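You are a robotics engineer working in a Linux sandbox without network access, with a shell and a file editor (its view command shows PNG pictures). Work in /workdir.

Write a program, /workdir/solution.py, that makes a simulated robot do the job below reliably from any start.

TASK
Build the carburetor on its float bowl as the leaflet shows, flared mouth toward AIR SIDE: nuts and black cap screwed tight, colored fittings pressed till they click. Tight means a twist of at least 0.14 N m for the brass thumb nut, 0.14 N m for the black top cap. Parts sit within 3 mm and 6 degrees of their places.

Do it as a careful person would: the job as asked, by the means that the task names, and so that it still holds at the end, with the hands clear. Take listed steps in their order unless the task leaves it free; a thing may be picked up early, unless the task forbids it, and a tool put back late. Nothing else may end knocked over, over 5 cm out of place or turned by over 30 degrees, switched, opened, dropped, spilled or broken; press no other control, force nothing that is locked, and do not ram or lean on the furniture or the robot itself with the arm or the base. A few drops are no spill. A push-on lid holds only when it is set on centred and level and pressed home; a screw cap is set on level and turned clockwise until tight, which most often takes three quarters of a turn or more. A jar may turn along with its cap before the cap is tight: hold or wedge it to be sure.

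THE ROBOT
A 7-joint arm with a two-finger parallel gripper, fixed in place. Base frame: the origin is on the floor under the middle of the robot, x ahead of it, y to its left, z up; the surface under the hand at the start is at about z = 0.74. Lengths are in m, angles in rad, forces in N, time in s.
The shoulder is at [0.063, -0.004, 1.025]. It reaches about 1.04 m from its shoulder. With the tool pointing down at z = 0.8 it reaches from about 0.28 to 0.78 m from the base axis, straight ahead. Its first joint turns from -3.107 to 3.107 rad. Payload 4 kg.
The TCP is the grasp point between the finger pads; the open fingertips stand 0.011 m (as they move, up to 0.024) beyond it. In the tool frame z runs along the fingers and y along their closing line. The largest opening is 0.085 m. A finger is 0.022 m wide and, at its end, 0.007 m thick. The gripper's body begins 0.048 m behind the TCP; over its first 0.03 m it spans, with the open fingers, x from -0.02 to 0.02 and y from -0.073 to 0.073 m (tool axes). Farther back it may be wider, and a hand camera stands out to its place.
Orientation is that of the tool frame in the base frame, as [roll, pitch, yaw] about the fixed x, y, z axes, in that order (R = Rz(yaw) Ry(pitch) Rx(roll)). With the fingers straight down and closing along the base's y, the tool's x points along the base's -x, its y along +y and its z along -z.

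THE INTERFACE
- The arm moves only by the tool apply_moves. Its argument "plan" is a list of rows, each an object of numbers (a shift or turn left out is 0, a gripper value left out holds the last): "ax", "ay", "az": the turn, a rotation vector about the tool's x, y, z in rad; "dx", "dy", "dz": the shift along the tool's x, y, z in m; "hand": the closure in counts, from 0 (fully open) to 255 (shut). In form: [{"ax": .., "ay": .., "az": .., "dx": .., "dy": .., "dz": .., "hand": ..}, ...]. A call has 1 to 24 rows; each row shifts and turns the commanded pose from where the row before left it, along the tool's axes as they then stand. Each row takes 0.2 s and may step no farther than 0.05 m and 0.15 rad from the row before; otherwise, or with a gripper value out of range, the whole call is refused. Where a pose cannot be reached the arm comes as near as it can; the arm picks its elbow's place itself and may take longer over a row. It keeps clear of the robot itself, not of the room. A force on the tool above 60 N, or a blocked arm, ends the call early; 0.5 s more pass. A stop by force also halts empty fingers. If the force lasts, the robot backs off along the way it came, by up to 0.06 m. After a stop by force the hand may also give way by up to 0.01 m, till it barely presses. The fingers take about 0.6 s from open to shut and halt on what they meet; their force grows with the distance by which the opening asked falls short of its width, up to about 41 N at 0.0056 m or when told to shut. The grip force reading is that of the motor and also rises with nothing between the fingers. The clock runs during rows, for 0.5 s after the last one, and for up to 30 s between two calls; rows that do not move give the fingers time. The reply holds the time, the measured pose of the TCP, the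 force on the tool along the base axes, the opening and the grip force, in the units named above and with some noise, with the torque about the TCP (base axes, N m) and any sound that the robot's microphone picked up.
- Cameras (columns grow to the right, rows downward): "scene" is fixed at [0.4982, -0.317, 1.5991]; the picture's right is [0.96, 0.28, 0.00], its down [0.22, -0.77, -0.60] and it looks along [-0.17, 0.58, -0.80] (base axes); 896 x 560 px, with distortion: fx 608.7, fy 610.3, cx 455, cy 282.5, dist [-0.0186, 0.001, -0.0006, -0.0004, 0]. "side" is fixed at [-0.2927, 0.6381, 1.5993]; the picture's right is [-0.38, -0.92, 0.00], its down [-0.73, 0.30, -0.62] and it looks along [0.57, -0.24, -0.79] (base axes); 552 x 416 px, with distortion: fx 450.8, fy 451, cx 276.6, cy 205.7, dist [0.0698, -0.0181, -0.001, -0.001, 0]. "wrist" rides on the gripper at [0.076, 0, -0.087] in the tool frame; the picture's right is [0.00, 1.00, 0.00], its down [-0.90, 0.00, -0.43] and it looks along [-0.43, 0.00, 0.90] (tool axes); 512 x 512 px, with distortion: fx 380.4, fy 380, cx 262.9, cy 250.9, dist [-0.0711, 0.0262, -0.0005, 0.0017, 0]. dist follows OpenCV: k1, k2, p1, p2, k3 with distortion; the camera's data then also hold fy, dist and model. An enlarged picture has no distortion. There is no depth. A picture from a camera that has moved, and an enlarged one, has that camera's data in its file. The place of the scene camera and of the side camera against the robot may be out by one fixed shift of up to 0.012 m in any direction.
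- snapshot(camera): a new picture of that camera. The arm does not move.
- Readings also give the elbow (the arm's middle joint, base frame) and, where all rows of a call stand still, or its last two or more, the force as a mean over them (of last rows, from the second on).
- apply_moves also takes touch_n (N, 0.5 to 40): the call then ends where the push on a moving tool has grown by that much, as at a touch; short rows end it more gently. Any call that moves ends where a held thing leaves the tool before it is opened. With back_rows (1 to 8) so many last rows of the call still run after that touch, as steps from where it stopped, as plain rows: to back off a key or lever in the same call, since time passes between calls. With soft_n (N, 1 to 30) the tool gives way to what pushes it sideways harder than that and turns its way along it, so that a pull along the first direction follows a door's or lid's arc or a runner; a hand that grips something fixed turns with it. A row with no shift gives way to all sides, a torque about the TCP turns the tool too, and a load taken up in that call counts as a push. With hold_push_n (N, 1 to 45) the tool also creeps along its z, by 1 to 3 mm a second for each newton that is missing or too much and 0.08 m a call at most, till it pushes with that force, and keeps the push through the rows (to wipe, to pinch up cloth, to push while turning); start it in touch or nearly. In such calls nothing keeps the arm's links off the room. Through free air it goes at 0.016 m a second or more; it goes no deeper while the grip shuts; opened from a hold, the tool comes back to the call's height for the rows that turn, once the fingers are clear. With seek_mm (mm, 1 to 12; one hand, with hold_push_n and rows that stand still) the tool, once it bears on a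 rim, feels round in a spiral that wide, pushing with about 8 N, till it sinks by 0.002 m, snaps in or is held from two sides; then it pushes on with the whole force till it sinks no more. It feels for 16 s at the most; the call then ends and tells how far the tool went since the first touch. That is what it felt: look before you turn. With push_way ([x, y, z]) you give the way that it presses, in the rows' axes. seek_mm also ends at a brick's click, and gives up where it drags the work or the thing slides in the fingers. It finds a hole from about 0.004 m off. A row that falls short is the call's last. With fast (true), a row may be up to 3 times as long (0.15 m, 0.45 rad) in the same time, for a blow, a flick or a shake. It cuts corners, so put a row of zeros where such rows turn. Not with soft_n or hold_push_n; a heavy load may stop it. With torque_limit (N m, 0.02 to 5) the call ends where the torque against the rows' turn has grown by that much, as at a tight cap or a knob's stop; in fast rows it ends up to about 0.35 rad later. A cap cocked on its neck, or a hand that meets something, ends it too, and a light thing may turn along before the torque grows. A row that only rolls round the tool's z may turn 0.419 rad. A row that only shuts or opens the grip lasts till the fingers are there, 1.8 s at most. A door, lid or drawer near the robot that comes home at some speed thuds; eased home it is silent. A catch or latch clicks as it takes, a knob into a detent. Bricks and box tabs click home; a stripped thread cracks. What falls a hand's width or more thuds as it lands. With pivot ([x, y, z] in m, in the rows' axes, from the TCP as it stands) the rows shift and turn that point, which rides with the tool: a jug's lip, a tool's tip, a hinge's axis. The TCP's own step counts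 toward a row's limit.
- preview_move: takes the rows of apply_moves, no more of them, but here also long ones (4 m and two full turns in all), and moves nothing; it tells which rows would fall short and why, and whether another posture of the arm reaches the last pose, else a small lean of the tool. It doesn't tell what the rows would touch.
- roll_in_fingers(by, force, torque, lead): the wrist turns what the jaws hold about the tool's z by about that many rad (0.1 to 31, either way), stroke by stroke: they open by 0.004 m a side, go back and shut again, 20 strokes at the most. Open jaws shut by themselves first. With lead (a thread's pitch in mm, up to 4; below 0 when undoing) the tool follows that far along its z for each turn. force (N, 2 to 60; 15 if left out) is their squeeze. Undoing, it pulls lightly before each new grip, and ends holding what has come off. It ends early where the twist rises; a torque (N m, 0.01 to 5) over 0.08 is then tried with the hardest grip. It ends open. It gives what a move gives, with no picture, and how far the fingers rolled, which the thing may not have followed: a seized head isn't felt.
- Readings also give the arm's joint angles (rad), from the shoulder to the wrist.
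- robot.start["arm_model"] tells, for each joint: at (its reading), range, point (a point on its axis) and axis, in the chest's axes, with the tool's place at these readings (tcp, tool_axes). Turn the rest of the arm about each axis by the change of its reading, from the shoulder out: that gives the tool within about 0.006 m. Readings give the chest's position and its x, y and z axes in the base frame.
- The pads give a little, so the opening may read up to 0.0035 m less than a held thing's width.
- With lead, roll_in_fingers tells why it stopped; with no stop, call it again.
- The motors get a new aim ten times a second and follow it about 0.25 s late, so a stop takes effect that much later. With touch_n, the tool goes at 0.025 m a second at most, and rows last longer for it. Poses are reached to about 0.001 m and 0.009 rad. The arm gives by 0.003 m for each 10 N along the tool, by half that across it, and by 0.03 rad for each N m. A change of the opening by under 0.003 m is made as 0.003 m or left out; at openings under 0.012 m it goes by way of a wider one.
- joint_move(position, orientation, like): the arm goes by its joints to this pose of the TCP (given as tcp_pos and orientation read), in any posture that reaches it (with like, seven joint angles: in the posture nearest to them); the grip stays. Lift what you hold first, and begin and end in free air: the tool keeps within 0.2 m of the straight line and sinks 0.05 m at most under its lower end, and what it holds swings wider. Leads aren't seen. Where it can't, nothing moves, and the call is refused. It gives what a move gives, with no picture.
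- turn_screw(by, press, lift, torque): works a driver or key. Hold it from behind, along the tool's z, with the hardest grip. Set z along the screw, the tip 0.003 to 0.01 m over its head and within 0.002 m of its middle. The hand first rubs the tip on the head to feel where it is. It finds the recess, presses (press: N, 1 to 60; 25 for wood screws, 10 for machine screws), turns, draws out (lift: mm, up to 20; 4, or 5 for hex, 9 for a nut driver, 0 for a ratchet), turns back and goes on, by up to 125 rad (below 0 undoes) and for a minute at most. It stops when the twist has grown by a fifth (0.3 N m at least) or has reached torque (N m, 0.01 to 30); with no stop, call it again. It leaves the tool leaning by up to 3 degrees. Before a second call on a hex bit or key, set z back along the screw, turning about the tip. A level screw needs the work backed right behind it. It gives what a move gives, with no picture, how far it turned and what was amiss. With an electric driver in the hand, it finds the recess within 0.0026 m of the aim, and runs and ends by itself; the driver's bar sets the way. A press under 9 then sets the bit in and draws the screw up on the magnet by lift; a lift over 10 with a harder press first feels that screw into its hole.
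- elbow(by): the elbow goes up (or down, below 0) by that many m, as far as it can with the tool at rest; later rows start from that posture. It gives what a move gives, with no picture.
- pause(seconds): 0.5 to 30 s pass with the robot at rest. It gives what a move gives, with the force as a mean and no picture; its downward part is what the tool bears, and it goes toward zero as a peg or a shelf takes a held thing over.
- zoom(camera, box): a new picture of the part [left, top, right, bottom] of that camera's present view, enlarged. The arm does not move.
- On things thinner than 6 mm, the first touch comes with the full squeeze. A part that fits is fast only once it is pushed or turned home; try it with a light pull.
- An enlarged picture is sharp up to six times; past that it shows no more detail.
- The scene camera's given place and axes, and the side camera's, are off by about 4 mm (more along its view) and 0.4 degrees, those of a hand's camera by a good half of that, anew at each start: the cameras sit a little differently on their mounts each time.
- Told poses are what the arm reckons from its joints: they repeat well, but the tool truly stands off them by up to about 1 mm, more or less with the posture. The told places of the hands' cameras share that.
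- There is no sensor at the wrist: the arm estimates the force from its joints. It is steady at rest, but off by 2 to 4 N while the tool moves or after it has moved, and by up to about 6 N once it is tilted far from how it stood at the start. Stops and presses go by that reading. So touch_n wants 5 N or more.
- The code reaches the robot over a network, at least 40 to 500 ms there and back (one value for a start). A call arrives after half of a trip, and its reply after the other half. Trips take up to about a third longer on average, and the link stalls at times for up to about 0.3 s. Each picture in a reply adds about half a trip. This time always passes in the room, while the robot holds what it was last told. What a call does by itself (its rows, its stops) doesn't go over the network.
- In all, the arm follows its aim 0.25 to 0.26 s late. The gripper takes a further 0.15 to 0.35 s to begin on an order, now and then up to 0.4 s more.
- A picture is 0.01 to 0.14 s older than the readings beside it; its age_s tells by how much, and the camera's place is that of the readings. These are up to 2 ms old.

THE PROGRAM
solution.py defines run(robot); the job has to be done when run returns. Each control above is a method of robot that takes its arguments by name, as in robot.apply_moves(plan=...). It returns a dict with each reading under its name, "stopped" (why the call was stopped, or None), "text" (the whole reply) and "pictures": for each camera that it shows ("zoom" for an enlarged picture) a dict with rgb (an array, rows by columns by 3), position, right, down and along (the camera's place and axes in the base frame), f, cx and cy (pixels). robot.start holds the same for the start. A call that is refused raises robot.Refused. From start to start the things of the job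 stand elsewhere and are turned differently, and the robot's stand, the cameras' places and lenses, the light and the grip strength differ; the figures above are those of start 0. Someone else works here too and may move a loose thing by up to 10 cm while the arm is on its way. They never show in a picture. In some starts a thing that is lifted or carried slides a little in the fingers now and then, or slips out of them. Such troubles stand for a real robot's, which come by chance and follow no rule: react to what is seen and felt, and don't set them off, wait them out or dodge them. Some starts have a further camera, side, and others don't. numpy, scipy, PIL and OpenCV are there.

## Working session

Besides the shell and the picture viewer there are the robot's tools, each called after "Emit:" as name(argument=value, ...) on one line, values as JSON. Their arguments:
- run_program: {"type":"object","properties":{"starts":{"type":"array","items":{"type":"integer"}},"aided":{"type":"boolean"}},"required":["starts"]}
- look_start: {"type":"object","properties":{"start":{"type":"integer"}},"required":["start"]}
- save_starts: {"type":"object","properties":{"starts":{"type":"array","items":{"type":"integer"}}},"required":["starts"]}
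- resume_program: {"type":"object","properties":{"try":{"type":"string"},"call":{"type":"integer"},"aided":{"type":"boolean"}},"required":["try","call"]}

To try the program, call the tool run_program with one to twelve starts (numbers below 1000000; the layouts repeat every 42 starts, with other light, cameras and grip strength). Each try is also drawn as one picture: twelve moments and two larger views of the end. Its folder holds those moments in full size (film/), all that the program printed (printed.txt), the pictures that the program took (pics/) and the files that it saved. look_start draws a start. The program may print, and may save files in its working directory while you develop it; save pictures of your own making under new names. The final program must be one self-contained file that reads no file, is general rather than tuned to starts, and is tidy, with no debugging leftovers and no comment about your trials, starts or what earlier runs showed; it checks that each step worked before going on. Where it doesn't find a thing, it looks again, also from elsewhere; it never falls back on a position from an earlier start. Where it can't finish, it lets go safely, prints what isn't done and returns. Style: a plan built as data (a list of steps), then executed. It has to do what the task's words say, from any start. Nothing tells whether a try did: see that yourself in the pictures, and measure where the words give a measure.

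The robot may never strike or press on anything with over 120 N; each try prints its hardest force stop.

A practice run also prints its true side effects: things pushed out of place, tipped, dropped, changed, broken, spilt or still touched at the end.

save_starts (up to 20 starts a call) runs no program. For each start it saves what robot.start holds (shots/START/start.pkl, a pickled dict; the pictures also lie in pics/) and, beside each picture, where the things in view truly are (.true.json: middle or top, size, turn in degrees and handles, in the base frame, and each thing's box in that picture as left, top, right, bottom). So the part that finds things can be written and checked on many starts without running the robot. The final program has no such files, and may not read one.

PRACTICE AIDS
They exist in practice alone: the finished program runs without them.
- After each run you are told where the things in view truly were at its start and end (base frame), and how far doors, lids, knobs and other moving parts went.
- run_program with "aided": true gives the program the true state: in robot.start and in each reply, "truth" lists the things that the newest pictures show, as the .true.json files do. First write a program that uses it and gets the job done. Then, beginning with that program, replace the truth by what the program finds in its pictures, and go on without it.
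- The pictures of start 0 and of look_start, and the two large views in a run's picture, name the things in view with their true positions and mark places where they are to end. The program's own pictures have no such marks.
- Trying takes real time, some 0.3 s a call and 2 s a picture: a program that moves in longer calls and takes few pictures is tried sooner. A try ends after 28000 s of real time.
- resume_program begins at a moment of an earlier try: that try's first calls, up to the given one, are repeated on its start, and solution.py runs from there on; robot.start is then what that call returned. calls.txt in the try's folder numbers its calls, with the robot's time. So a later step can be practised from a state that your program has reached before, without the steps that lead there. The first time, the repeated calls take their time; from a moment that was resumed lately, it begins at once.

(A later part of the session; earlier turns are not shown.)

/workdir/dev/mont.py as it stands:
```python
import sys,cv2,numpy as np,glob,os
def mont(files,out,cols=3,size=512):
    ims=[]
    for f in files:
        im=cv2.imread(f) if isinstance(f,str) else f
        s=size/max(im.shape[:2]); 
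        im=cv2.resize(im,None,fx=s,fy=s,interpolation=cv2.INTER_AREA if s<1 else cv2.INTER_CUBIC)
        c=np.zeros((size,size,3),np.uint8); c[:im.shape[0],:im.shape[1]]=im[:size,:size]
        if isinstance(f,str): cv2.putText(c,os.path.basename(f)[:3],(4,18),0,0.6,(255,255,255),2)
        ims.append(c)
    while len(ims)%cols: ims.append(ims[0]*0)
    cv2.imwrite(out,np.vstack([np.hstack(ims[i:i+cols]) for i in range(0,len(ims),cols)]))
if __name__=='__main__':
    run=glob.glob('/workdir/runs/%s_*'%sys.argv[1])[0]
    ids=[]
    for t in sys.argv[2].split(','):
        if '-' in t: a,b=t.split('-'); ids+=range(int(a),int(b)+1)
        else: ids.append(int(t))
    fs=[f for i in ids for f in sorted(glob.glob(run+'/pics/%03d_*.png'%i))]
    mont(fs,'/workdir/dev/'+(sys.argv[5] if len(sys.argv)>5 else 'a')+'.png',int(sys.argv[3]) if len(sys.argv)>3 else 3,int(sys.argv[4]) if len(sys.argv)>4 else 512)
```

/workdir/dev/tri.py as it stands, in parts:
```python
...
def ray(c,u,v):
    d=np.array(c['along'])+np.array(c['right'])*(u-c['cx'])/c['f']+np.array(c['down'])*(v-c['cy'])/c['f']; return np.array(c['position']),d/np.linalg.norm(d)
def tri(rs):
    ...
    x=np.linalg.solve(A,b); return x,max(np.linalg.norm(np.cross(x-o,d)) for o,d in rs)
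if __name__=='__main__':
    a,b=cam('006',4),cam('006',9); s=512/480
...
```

```bash
cd /workdir; cat > dev/vis0.py <<'EOF'
import numpy as np, cv2
from scipy.spatial.transform import Rotation
MM=1e-3
X,Y,Z=np.eye(3)
def unit(v):
    v=np.asarray(v,float); return v/np.linalg.norm(v,axis=-1,keepdims=True)
def turn(v): return Rotation.from_rotvec(v).as_matrix()
def pose(R=np.eye(3),p=(0,0,0)):
    T=np.eye(4); T[:3,:3]=R; T[:3,3]=p; return T
def inv(T): return pose(T[:3,:3].T,-T[:3,:3].T@T[:3,3])
def put(T,P): return np.asarray(P)@T[:3,:3].T+T[:3,3]
def twist(x): return pose(turn(x[3:]),x[:3])
def basis(u):
    a=unit(np.cross(u,X if abs(u[0])<0.8 else Y)); return a,np.cross(u,a)
class Shape:
    def __init__(s): s.rods=[]; s.boxes=[]; s.P=[]; s.D=[]; s.tags=[]; s.rtags=[]; s.tag=''
    def add(s,P,D): s.P.append(P*MM); s.D.append(D); s.tags+= [s.tag]*len(P); return s
    def ring(s,c,r,axis=Z,n=None):
        a,b=basis(axis); n=n or int(12+2.5*round(r)); t=(np.arange(n)[:,None]+.5)*2*np.pi/n
        return s.add(np.array(c)+r*(a*np.cos(t)+b*np.sin(t)),b*np.cos(t)-a*np.sin(t))
    def line(s,a,b,n=8):
        a,b=np.array(a,float),np.array(b,float); t=(np.arange(n)[:,None]+.5)/n
        return s.add(a+(b-a)*t,np.tile(unit(b-a),(n,1)))
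    def rod(s,a,b,ra,rb=None,n=6):
        s.rods.append((np.array(a)*MM,np.array(b)*MM,ra*MM,(ra if rb is None else rb)*MM,n)); s.rtags.append(s.tag); return s
    def box(s,lo,hi): s.boxes.append((np.array(lo)*MM,np.array(hi)*MM)); return s
    def edges(s,eye):
        P,D=list(s.P),list(s.D); tags=list(s.tags)
        for (a,b,ra,rb,n),tg in zip(s.rods,s.rtags):
            if not n: continue
            L=np.linalg.norm(b-a); u=(b-a)/L; h=(eye-a)@u; e=eye-a-h*u; rho=np.linalg.norm(e)+1e-9; e=e/rho
            c=np.clip((ra+(rb-ra)*h/L)/rho,-1,1); t=(np.arange(n)[:,None]+.5)/n
            for sg in (-1,1):
                w=c*e+sg*np.sqrt(1-c*c)*np.cross(u,e); p,q=a+ra*w,b+rb*w
                P.append(p+(q-p)*t if abs(c)<1 else np.full((n,3),np.nan)); D.append(np.tile(unit(q-p),(n,1))); tags+=[tg]*n
        s.last=tags
        return np.vstack(P),np.vstack(D)
    def hides(s,P,eye,eps=0.2*MM):
        d=eye-P; hit=np.zeros(len(P),bool)
        with np.errstate(all='ignore'):
            for lo,hi in s.boxes:
                t0,t1=(lo+eps-P)/d,(hi-eps-P)/d
                hit|=np.maximum(np.minimum(t0,t1).max(1),0)<np.minimum(np.maximum(t0,t1).min(1),1)
            for a,b,ra,rb,n in s.rods:
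                L=np.linalg.norm(b-a); u=(b-a)/L; h=(P-a)@u; dh=d@u; e=P-a-h[:,None]*u; de=d-dh[:,None]*u
                t0,t1=(0.25*eps-h)/dh,(L-0.25*eps-h)/dh; lo,hi=np.maximum(np.minimum(t0,t1),0),np.minimum(np.maximum(t0,t1),1)
                for t in (lo,hi,np.clip(-(e*de).sum(1)/(de*de).sum(1),lo,hi)):
                    hit|=(lo<hi)&(np.linalg.norm(e+t[:,None]*de,axis=1)<ra+(rb-ra)*(h+t*dh)/L-eps)
        return hit
class View:
    def __init__(s,pic):
        s.rgb=pic['rgb']; s.f=pic['f']; s.c=np.array([pic['cx'],pic['cy']])
        if 'dist' in pic and pic['dist'] is not None:
            K=np.array([[s.f,0,s.c[0]],[0,pic['fy'],s.c[1]],[0,0,1]]); N=K.copy(); N[1,1]=s.f
            s.rgb=cv2.undistort(s.rgb,K,np.array(pic['dist'],float),None,N)
        U,_,V=np.linalg.svd(np.array([pic['right'],pic['down'],pic['along']]).T)
        s.told=pose(U@V,pic['position']); s.T=s.told.copy()
        s.img=cv2.GaussianBlur(s.rgb.astype(np.float32),(0,0),0.7)
    def px(s,P):
        C=put(inv(s.T),P); return s.f*C[...,:2]/C[...,2:]+s.c
def measure(v,P,D,reach):
    "edge points near the model's"
    uv=v.px(P); t=v.px(P+1e-4*D)-uv; t=unit(t); n=np.stack([t[:,1],-t[:,0]],1)
    depth=np.median(put(inv(v.T),P)[:,2]); R=max(reach*v.f/depth,2.0); st=max(0.5,R/16); k=int(np.ceil(R/st))+2; s=np.arange(-k,k+1)*st
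    prof=0
    for o in (-1.5,0,1.5):
        g=(uv[:,None]+s[None,:,None]*n[:,None]+o*t[:,None]).astype(np.float32)
        prof=prof+cv2.remap(v.img,g[...,0],g[...,1],cv2.INTER_CUBIC,borderMode=cv2.BORDER_REPLICATE)/3
    G=np.linalg.norm(prof[:,2:]-prof[:,:-2],axis=2)/(2*st)
    m=G[:,1:-1]; peak=(m>=G[:,:-2])&(m>G[:,2:]); ss=s[2:-2]
    sc=peak*np.minimum(m,25)**.7*np.exp(-.5*(ss/(0.6*R))**2); j=sc.argmax(1); i=np.arange(len(P))
    a,b,c=G[i,j],G[i,j+1],G[i,j+2]; off=ss[j]+st*np.clip(0.5*(a-c)/(a-2*b+c-1e-9),-1,1)
    h,w=v.rgb.shape[:2]; ins=(uv>3).all(1)&(uv<[w-4,h-4]).all(1)
    return uv+off[:,None]*n,n,ins*(sc[i,j]>0)*np.clip((b-1.5)/6,0,1)
def overlay(v,sh,T,scale=2,col=(255,0,255),im=None):
    if im is None: im=cv2.resize(v.rgb[:,:,::-1],None,fx=scale,fy=scale,interpolation=cv2.INTER_CUBIC)
    eye=put(inv(T),v.T[:3,3]); P,D=sh.edges(eye); ok=np.isfinite(P[:,0]); P=P[ok]; P=P[~sh.hides(P,eye)]
    for u in v.px(put(T,P)):
        if np.abs(u).max()<3000: cv2.circle(im,tuple((((u+.5)*scale-.5)*16).astype(int)),16,col,-1,cv2.LINE_AA,4)
    return im
EOF
cat > dev/dims.py <<'EOF'
import sys,pickle; sys.path.insert(0,'/workdir/dev')
from vis0 import *
from scipy.optimize import least_squares
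np.set_printoptions(precision=3,suppress=True,linewidth=160)
def bundle(make,dims,sets,free,reaches=(3,2,1.2,.7,.5,.4),pervw=True,show=True,dof=(1,1,1,1,1,1)):
    """sets: list of dict(views,T,cam). per-view small pose noise is estimated too"""
    dims=dict(dims)
    for S in sets:
        for v in S['views']:
            if not hasattr(v,'dv'): v.dv=np.zeros(6)
    for it,reach in enumerate(reaches):
        sh=make(dims); fr=free if it>=2 else []
        shs=[make({**dims,k:dims[k]+0.01}) for k in fr]
        nv=sum(len(S['views']) for S in sets); N=len(fr)+12*len(sets)+6*nv
        H=np.zeros((N,N)); g=np.zeros(N); iv=len(fr)+12*len(sets); res={}
        for si,S in enumerate(sets):
            i0=len(fr)+12*si
            for v in S['views']:
                v.T=twist(v.dv*[1,1,1,0,0,0])@v.told@twist(S['cam'])@twist(v.dv*[0,0,0,1,1,1]); T=S['T']; eye=put(inv(T),v.T[:3,3]); P,D=sh.edges(eye); tags=np.array(sh.last)
                ok=np.isfinite(P[:,0]); ok[ok]=~sh.hides(P[ok],eye)
                W=put(T,P[ok]); uv,n,w=measure(v,W,D[ok]@T[:3,:3].T,reach*MM)
                C=put(inv(v.T),W); r=((uv-v.px(W))*n).sum(1)*C[:,2]/v.f
                gc=np.c_[n,-(n*C[:,:2]).sum(1)/C[:,2]]; gw=gc@v.T[:3,:3].T; go=gw@T[:3,:3]
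                J=np.zeros((len(r),N))
                for k,s2 in enumerate(shs): J[:,k]=np.nan_to_num(((s2.edges(eye)[0][ok]-P[ok])*go).sum(1)/0.01)
                J[:,i0:i0+6]=np.c_[go,np.cross(P[ok],go)]*dof; J[:,i0+6:i0+12]=-np.c_[gc,np.cross(C,gc)]
                if it>=1 and pervw: J[:,iv:iv+6]=-np.c_[gw,np.cross(C,gc)]
                w=w/(1+(r/(0.25*reach*MM))**2)/(0.3*MM)**2
                H+=J.T@(J*w[:,None]); g+=J.T@(w*r)
                pw=1/np.array([.3e-3]*3+[.0005]*3)**2; H[range(iv,iv+6),range(iv,iv+6)]+=pw; g[iv:iv+6]-=pw*v.dv; iv+=6
                for t,rr,ww in zip(tags[ok],r,w): res.setdefault(t,[]).append((rr,ww))
            pw=1/np.array([3e-3]*3+[.005]*3)**2; H[range(i0+6,i0+12),range(i0+6,i0+12)]+=pw; g[i0+6:i0+12]-=pw*S['cam']
        H[range(len(fr)),range(len(fr))]+=4
        x=np.linalg.solve(H+1e-3*np.eye(N),g); iv=len(fr)+12*len(sets)
        for k,key in enumerate(fr): dims[key]+=x[k]
        for si,S in enumerate(sets):
            i0=len(fr)+12*si; S['T']=S['T']@twist(x[i0:i0+6]); S['cam']=S['cam']+x[i0+6:i0+12]
            for v in S['views']:
                v.dv=v.dv+x[iv:iv+6]; iv+=6
                v.T=twist(v.dv*[1,1,1,0,0,0])@v.told@twist(S['cam'])@twist(v.dv*[0,0,0,1,1,1])
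    if show:
        print({k:round(float(v),2) for k,v in dims.items()})
        for S in sets: print('T',S['T'][:3,3]*1000,Rotation.from_matrix(S['T'][:3,:3]).as_euler('xyz',degrees=True),'cam',S['cam']*1000,'dv',np.std([v.dv for v in S['views']],0)*1000)
        for t,l in res.items():
            l=np.array(l); print('  ',t,len(l),'medabs %.3f'%(np.median(np.abs(l[:,0]))*1000),'w %.2f'%(l[:,1].mean()*(0.3*MM)**2))
    return dims
def bowl(d):
    s=Shape(); g=lambda k:d[k]
    bx,by,bz=g('bx'),g('by'),g('bz')
    s.box((-bx,-by,0),(bx,by,bz)); s.box((-g('ox'),-g('oy'),bz),(g('ox'),-g('iy'),g('rz'))); s.box((-g('ox'),g('iy'),bz),(g('ox'),g('oy'),g('rz')))
    s.tag='label'
    for z in (g('l0'),g('l1')): s.line((-g('lx'),-by-.1,z),(g('lx'),-by-.1,z))
    for k in (-1,1):
        s.tag='label'; s.line((k*g('lx'),-by-.1,g('l0')),(k*g('lx'),-by-.1,g('l1')),4)
        s.tag='base'; s.line((k*bx,-by+3,bz),(k*bx,by-3,bz),14); s.line((-bx+3,k*by,bz),(bx-3,k*by,bz),24)
        s.tag='rim_o'; s.line((-28,k*g('oy'),g('rz')),(28,k*g('oy'),g('rz')),12)
        for j in (-1,1): s.line((k*g('ox'),j*11,g('rz')),(k*g('ox'),j*22,g('rz')),3)
        s.tag='rim_i'; s.line((-28,k*g('iy'),g('rz')),(28,k*g('iy'),g('rz')),12); s.line((k*g('ix'),-21,g('rz')),(k*g('ix'),21,g('rz')),10)
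        a,b=sorted((k*g('ix'),k*g('ox'))); s.box((a,-g('oy'),bz),(b,g('oy'),g('rz')))
        a,b=sorted((k*g('ix'),k*g('ex'))); s.box((a,-g('ey'),g('rz')-7),(b,g('ey'),g('rz')))
        s.tag='ear'; s.line((k*g('ex'),-7,g('ez')),(k*g('ex'),7,g('ez')),5)
        for j in (-1,1): s.line((k*37,j*g('ey'),g('ez')),(k*69,j*g('ey'),g('ez')),8)
        s.tag='stud'; s.rod((k*g('sx'),0,52),(k*g('sx'),0,g('sz')-1.5),g('sr'),n=10); s.tag='studtop'; s.ring((k*g('sx'),0,g('sz')),g('st'),n=16)
        s.tag='pin'; s.rod((k*g('px'),0,22),(k*g('px'),0,g('pz')-1),g('pr'),n=12); s.tag='pintop'; s.ring((k*g('px'),0,g('pz')),g('pt'),n=10)
        s.tag='bolt'
        for j in (-1,1):
            c=np.array([k*g('hx'),j*g('hy'),g('hz')]); V=[c+g('hr')*np.array([np.cos(t),np.sin(t),0]) for t in g('ha')+np.arange(7)*np.pi/3]
            for a,b in zip(V,V[1:]): s.line(a,b,2)
    return s
BOWL=dict(bx=79,by=43,bz=18,ox=34.5,oy=27.5,ix=32,iy=25,rz=52,ez=51.5,ex=71.5,ey=9,sx=63,sz=73,sr=3,st=2.1,px=15.7,pz=50.3,pr=1.5,pt=0.8,hx=67,hy=33,hz=23.5,hr=5.7,ha=0.0,lx=28,l0=3,l1=15)
def load(run,tag):
    return [View(e['pic']) for e in pickle.load(open(f'/workdir/runs/{run}/log.pkl','rb')) if e['tag']==tag]
def start_T(needle,yaw):
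    y=np.radians(yaw); u=np.array([np.cos(y),np.sin(y),0]); return pose(turn(Z*y),np.array([*needle,0.74])-0.167*u)
if __name__=='__main__':
    from mont import mont
    sets=[dict(views=load('007_start2','bowl'),T=start_T((0.517,0.333),-45),cam=np.zeros(6)),dict(views=load('007_start24','bowl'),T=start_T((0.551,-0.181),-90),cam=np.zeros(6))]
    mont([overlay(S['views'][i],bowl(BOWL),S['T']) for S in sets for i in (0,1,12)],'/workdir/dev/a.png',3,640)
EOF
python3 dev/dims.py
```

```text
(no output)
```

View /workdir/dev/a.png

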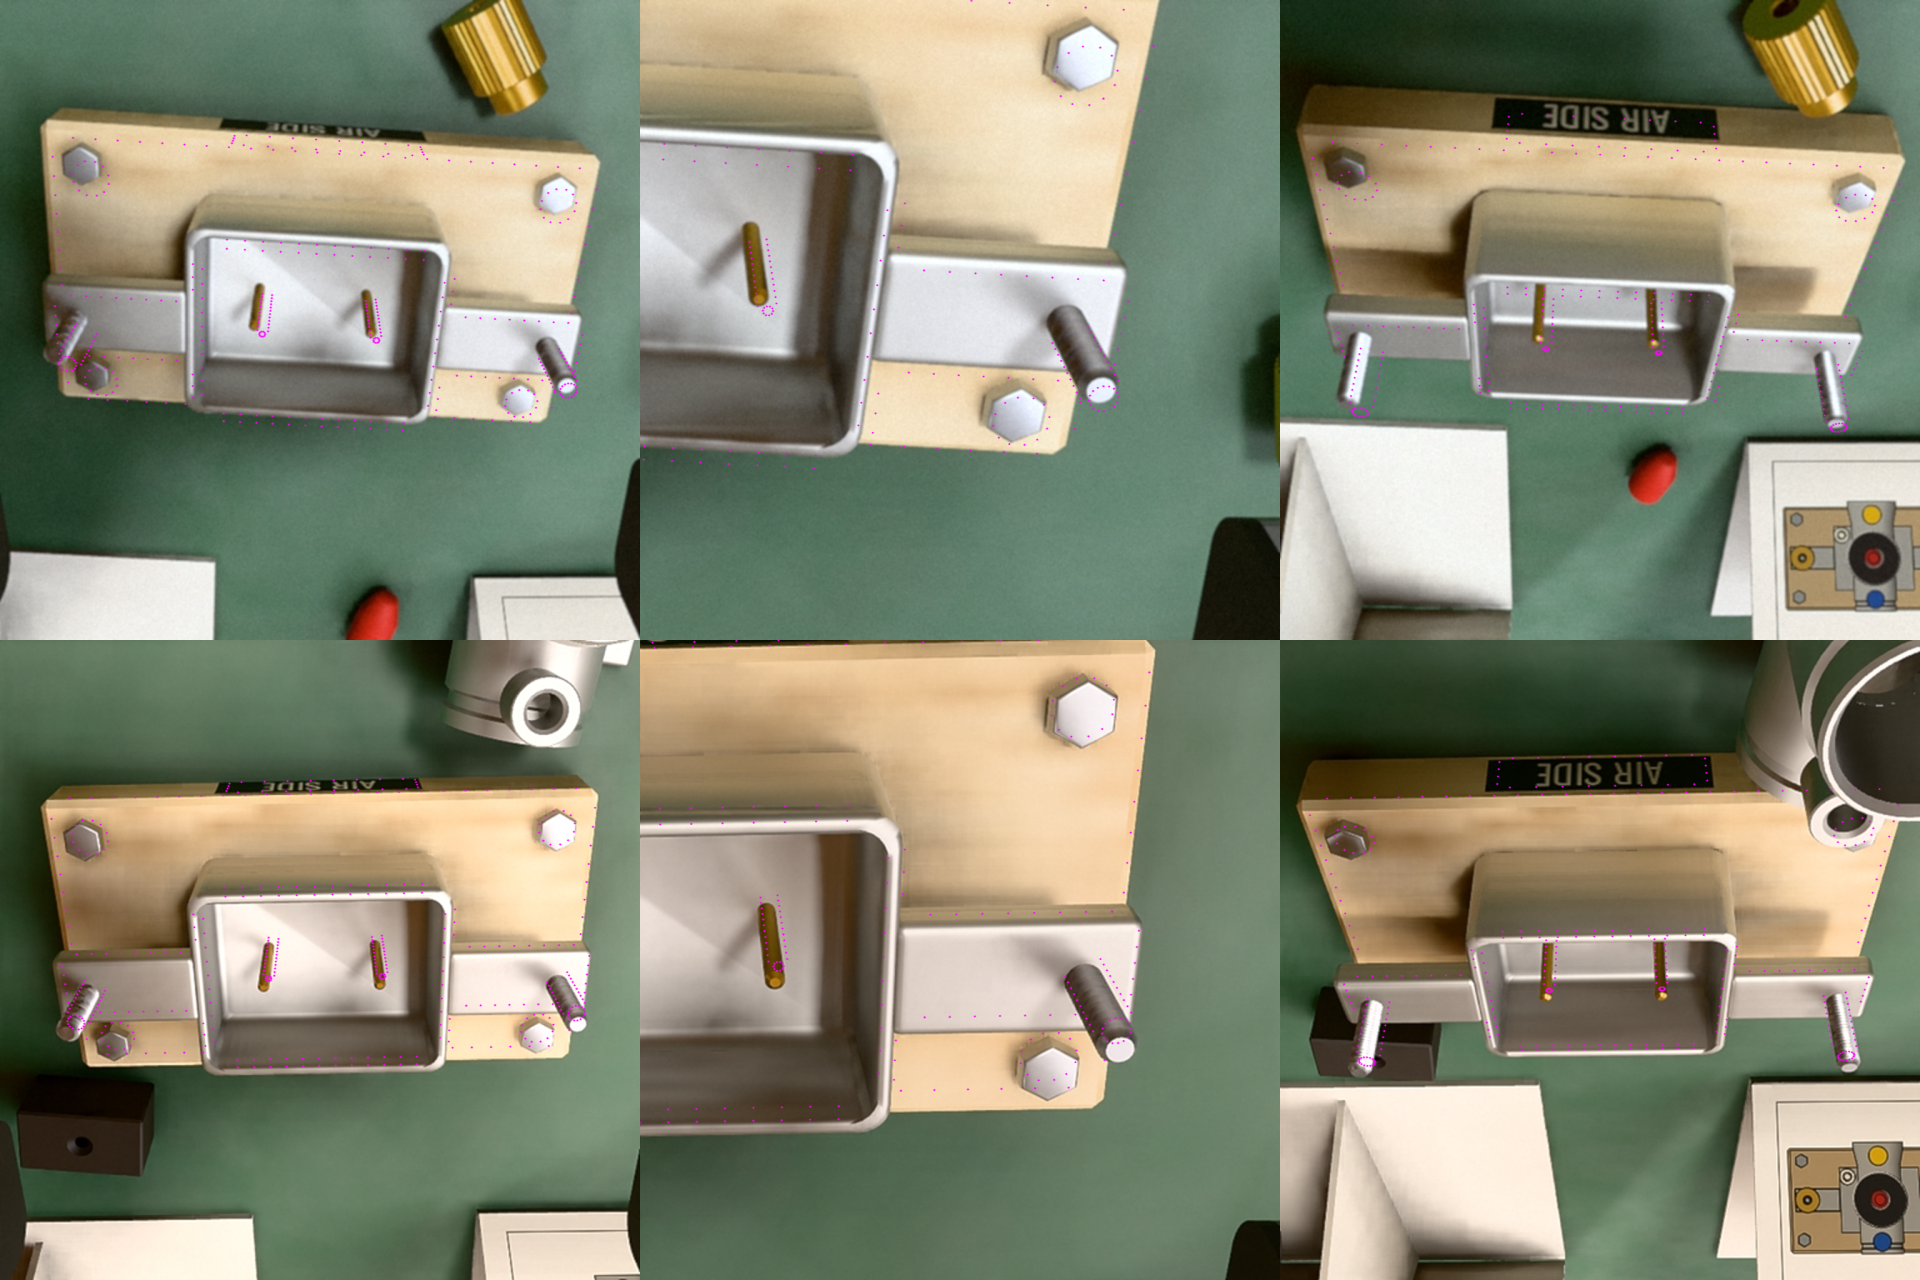

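```bash
cd /workdir; cat > dev/d1.py <<'EOF'
from dims import *
from mont import mont
BOWL['ha']=np.pi/6
sets=[dict(views=load('007_start2','bowl'),T=start_T((0.517,0.333),-45),cam=np.zeros(6)),dict(views=load('007_start24','bowl'),T=start_T((0.551,-0.181),-90),cam=np.zeros(6))]
bundle(bowl,BOWL,sets,[],reaches=(8,6,5,4,3,3,2,2),pervw=False,show=False,dof=(1,1,1,0,0,1))
free=[k for k in BOWL if k not in('ha','bz')]
d=bundle(bowl,BOWL,sets,free,reaches=(2,2,2,1.5,1.2,1,.8,.7,.6,.6,.5,.5),dof=(1,1,1,0,0,1))
pickle.dump((d,[S['cam'] for S in sets],[S['T'] for S in sets]),open('/workdir/dev/bowlfit.pkl','wb'))
mont([overlay(S['views'][i],bowl(d),S['T']) for S in sets for i in (1,13,19)],'/workdir/dev/a.png',3,660)
EOF
cd dev; time python3 d1.py
```

```text
{'bx': 80.15, 'by': 45.13, 'bz': 18.0, 'ox': 34.62, 'oy': 27.41, 'ix': 32.64, 'iy': 25.64, 'rz': 51.5, 'ez': 51.23, 'ex': 72.47, 'ey': 9.08, 'sx': 64.05, 'sz': 74.06, 'sr': 2.95, 'st': 2.0, 'px': 16.02, 'pz': 51.1, 'pr': 1.54, 'pt': 0.79, 'hx': 67.94, 'hy': 33.99, 'hz': 23.82, 'hr': 5.62, 'ha': 0.52, 'lx': 29.9, 'l0': 3.36, 'l1': 18.18}
T [399.334 449.335 739.054] [  0.      0.    -44.927] cam [-0.096  0.132  0.785 -2.56   1.908 -4.761] dv [0.072 0.075 0.093 0.083 0.06  0.09 ]
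T [550.014 -15.159 738.728] [  0.      0.    -89.976] cam [-0.047 -3.66   1.012 -0.612 -1.438 -0.508] dv [0.136 0.109 0.081 0.1   0.122 0.118]
   label 1290 medabs 0.115 w 0.28
   base 3742 medabs 0.055 w 0.50
   rim_o 2160 medabs 0.134 w 0.38
   rim_i 2640 medabs 0.129 w 0.38
   ear 2349 medabs 0.119 w 0.36
   studtop 1920 medabs 0.064 w 0.50
   pintop 1200 medabs 0.082 w 0.51
   bolt 2679 medabs 0.134 w 0.34
   stud 2400 medabs 0.059 w 0.51
   pin 2808 medabs 0.053 w 0.66
real	0m12.542s
user	0m24.264s
sys	0m0.248s
```

View /workdir/dev/a.png

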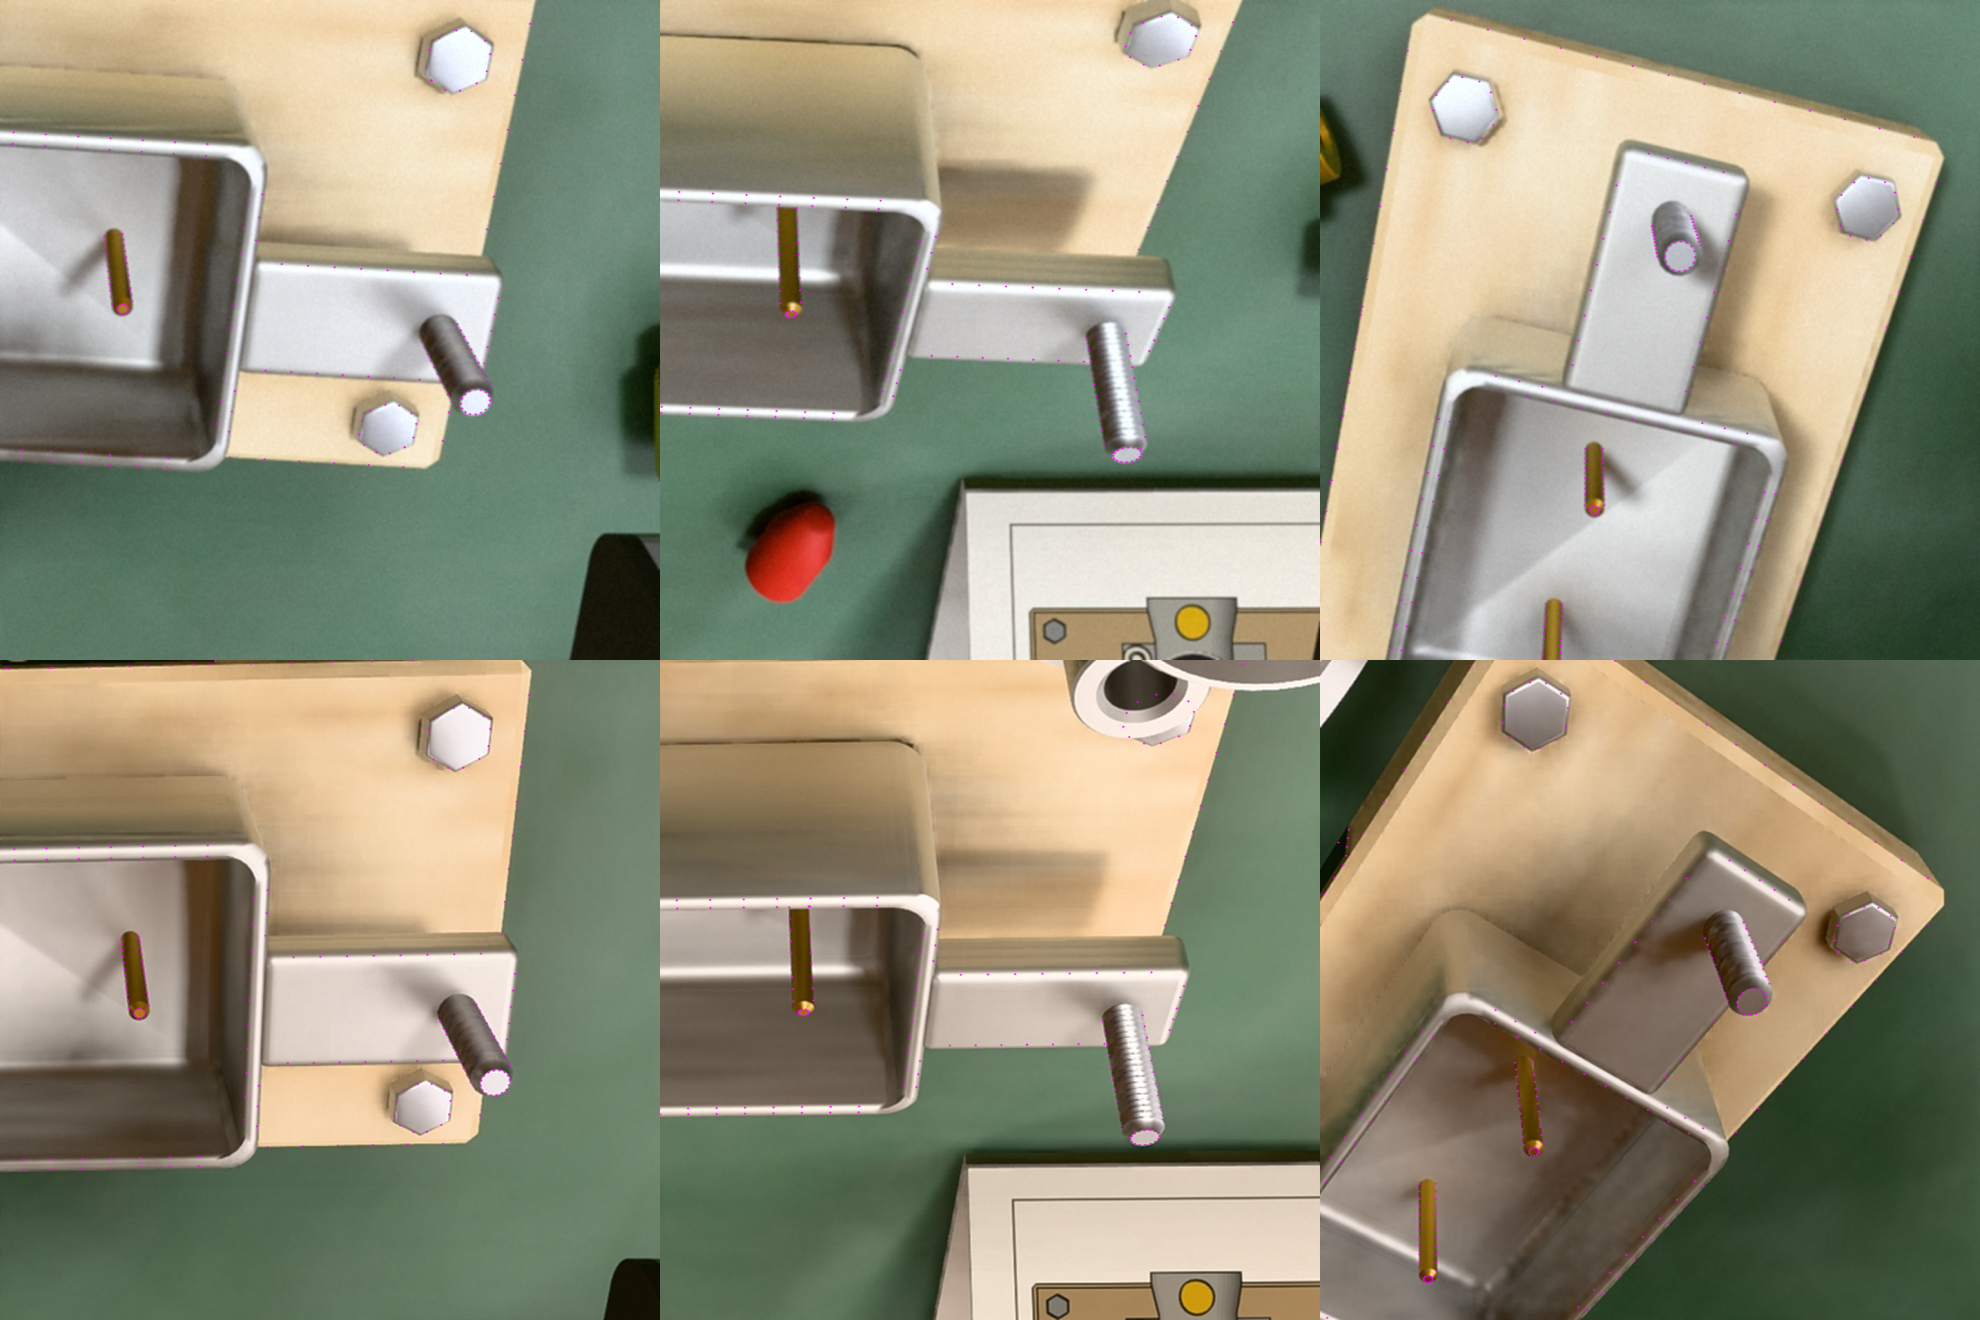

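```bash
cd /workdir; cat > dev/d2.py <<'EOF'
from dims import *
from mont import mont
d0,cams,Ts=pickle.load(open('/workdir/dev/bowlfit.pkl','rb'))
def body(d):
    s=Shape(); g=lambda k:d[k]
    s.box((-g('px'),-g('py'),0),(g('px'),g('py'),g('pz'))); s.box((-g('ex'),-g('ey'),0),(g('ex'),g('ey'),g('pz')))
    for k in (-1,1):
        s.tag='plate'; s.line((-g('px')+1,k*g('py'),g('pz')),(g('px')-1,k*g('py'),g('pz')),12)
        for j in (-1,1):
            s.tag='plate'; s.line((k*g('px'),j*11,g('pz')),(k*g('px'),j*26,g('pz')),4)
            s.tag='ear'; s.line((k*36,j*g('ey'),g('pz')),(k*73,j*g('ey'),g('pz')),10)
        s.line((k*g('ex'),-9,g('pz')),(k*g('ex'),9,g('pz')),6)
        s.tag='hole'; s.ring((k*g('hx'),0,g('hz')),g('hr'),n=20)
    s.tag='tower'; s.rod((0,0,4),(0,0,g('tz')),g('tr'),n=10); s.tag='shoulder'; s.ring((0,0,g('tz')),g('tr'),n=50)
    s.tag='neck'; s.rod((0,0,g('tz')),(0,0,g('nz')),g('nr'),n=3); s.tag='top'; s.ring((0,0,g('nz')),g('nr'),n=50); s.tag='topin'; s.ring((0,0,g('nz')+.001),g('ni'),n=50)
    for n in 'vci':
        c=np.array([g(n+'x'),g(n+'y'),g(n+'z')])
        s.tag=n+'rod'; s.rod(c-[0,0,10 if n!='i' else 38],c,g(n+'r'),n=4); s.tag=n+'o'; s.ring(c,g(n+'r'),n=30); s.tag=n+'i'; s.ring(c,g(n+'i'),n=20)
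    bz=g('bz')
    s.tag='mouth'; s.ring((0,g('my'),bz),g('mr'),Y,n=50); s.ring((0,g('ry'),bz),g('rr'),Y,n=40)
    s.tag='flare'; s.rod((0,g('my'),bz),(0,-20,bz),g('mr'),g('fr'),n=6); s.tag='barrel'; s.rod((0,-20,bz),(0,g('ry'),bz),g('rr'),n=10)
    return s
BODY=dict(px=34,py=27.5,pz=3.8,ex=75,ey=10,hx=64,hz=4,hr=3.6,tz=68,tr=20,nz=78,nr=18.5,ni=17,vx=0,vy=-38,vz=59.5,vr=8,vi=4.5,cx=0,cy=36,cz=59,cr=8,ci=4.5,ix=27,iy=-20,iz=43,ir=7,ii=4.5,bz=33,my=-48,mr=21,fr=17,ry=48,rr=17)
if __name__=='__main__':
    sets=[dict(views=load('007_start2','body'),T=pose(turn(Z*np.radians(-169)),(0.343,0.276,0.74)),cam=cams[0]),dict(views=load('007_start24','body'),T=pose(turn(Z*np.radians(-99)),(0.439,0.044,0.74)),cam=cams[1])]
    bundle(body,BODY,sets,[],reaches=(3,2,2),pervw=False,show=False,dof=(1,1,0,0,0,1))
    d=bundle(body,BODY,sets,[k for k in BODY if k not in('hx',)],reaches=(2,2,3,3,2.5,2,2,1.5,1.2,1,.8,.7,.6,.6,.5,.5),dof=(1,1,0,0,0,1))
    mont([overlay(S['views'][i],body(d),S['T']) for S in sets for i in (0,9,11)],'/workdir/dev/a.png',3,660)
    L=[e for e in pickle.load(open(f'/workdir/runs/007_start24/log.pkl','rb')) if e['tag']=='fingers']
    mont([e['pic']['rgb'][:,:,::-1].copy() for e in L],'/workdir/dev/b.png',4,400)
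EOF
cd dev; time python3 d2.py
```

```text
{'px': 34.51, 'py': 27.35, 'pz': 3.77, 'ex': 74.42, 'ey': 9.43, 'hx': 64.0, 'hz': 2.88, 'hr': 3.66, 'tz': 68.94, 'tr': 20.39, 'nz': 77.03, 'nr': 18.84, 'ni': 17.86, 'vx': 0.01, 'vy': -37.96, 'vz': 59.04, 'vr': 7.65, 'vi': 4.49, 'cx': 0.01, 'cy': 36.01, 'cz': 59.01, 'cr': 7.66, 'ci': 5.08, 'ix': 27.99, 'iy': -19.98, 'iz': 43.04, 'ir': 6.75, 'ii': 4.48, 'bz': 26.93, 'my': -50.01, 'mr': 21.97, 'fr': 18.39, 'ry': 46.09, 'rr': 18.47}
T [343.296 274.034 740.   ] [   0.       0.    -168.786] cam [ 0.176  0.254  0.978 -1.784  0.669 -4.258] dv [0.078 0.1   0.082 0.134 0.143 0.106]
T [440.531  43.236 740.   ] [  0.      0.    -99.328] cam [-0.227 -3.518  1.136 -0.345 -1.716 -0.848] dv [0.101 0.125 0.064 0.083 0.103 0.051]
   plate 734 medabs 0.136 w 0.46
   ear 1820 medabs 0.124 w 0.43
   shoulder 1232 medabs 0.240 w 0.29
   top 2000 medabs 0.037 w 0.81
   topin 2000 medabs 0.039 w 0.82
   vo 1172 medabs 0.059 w 0.71
   vi 780 medabs 0.040 w 0.80
   co 1098 medabs 0.063 w 0.69
   ci 748 medabs 0.044 w 0.79
   io 1180 medabs 0.091 w 0.63
   ii 790 medabs 0.053 w 0.75
   mouth 2296 medabs 0.056 w 0.66
   tower 494 medabs 0.493 w 0.12
   neck 240 medabs 0.158 w 0.45
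   vrod 312 medabs 0.271 w 0.30
   crod 282 medabs 0.279 w 0.27
   irod 302 medabs 0.244 w 0.29
   flare 354 medabs 0.311 w 0.18
   barrel 353 medabs 0.441 w 0.19
real	0m16.427s
user	0m31.978s
sys	0m0.203s
```

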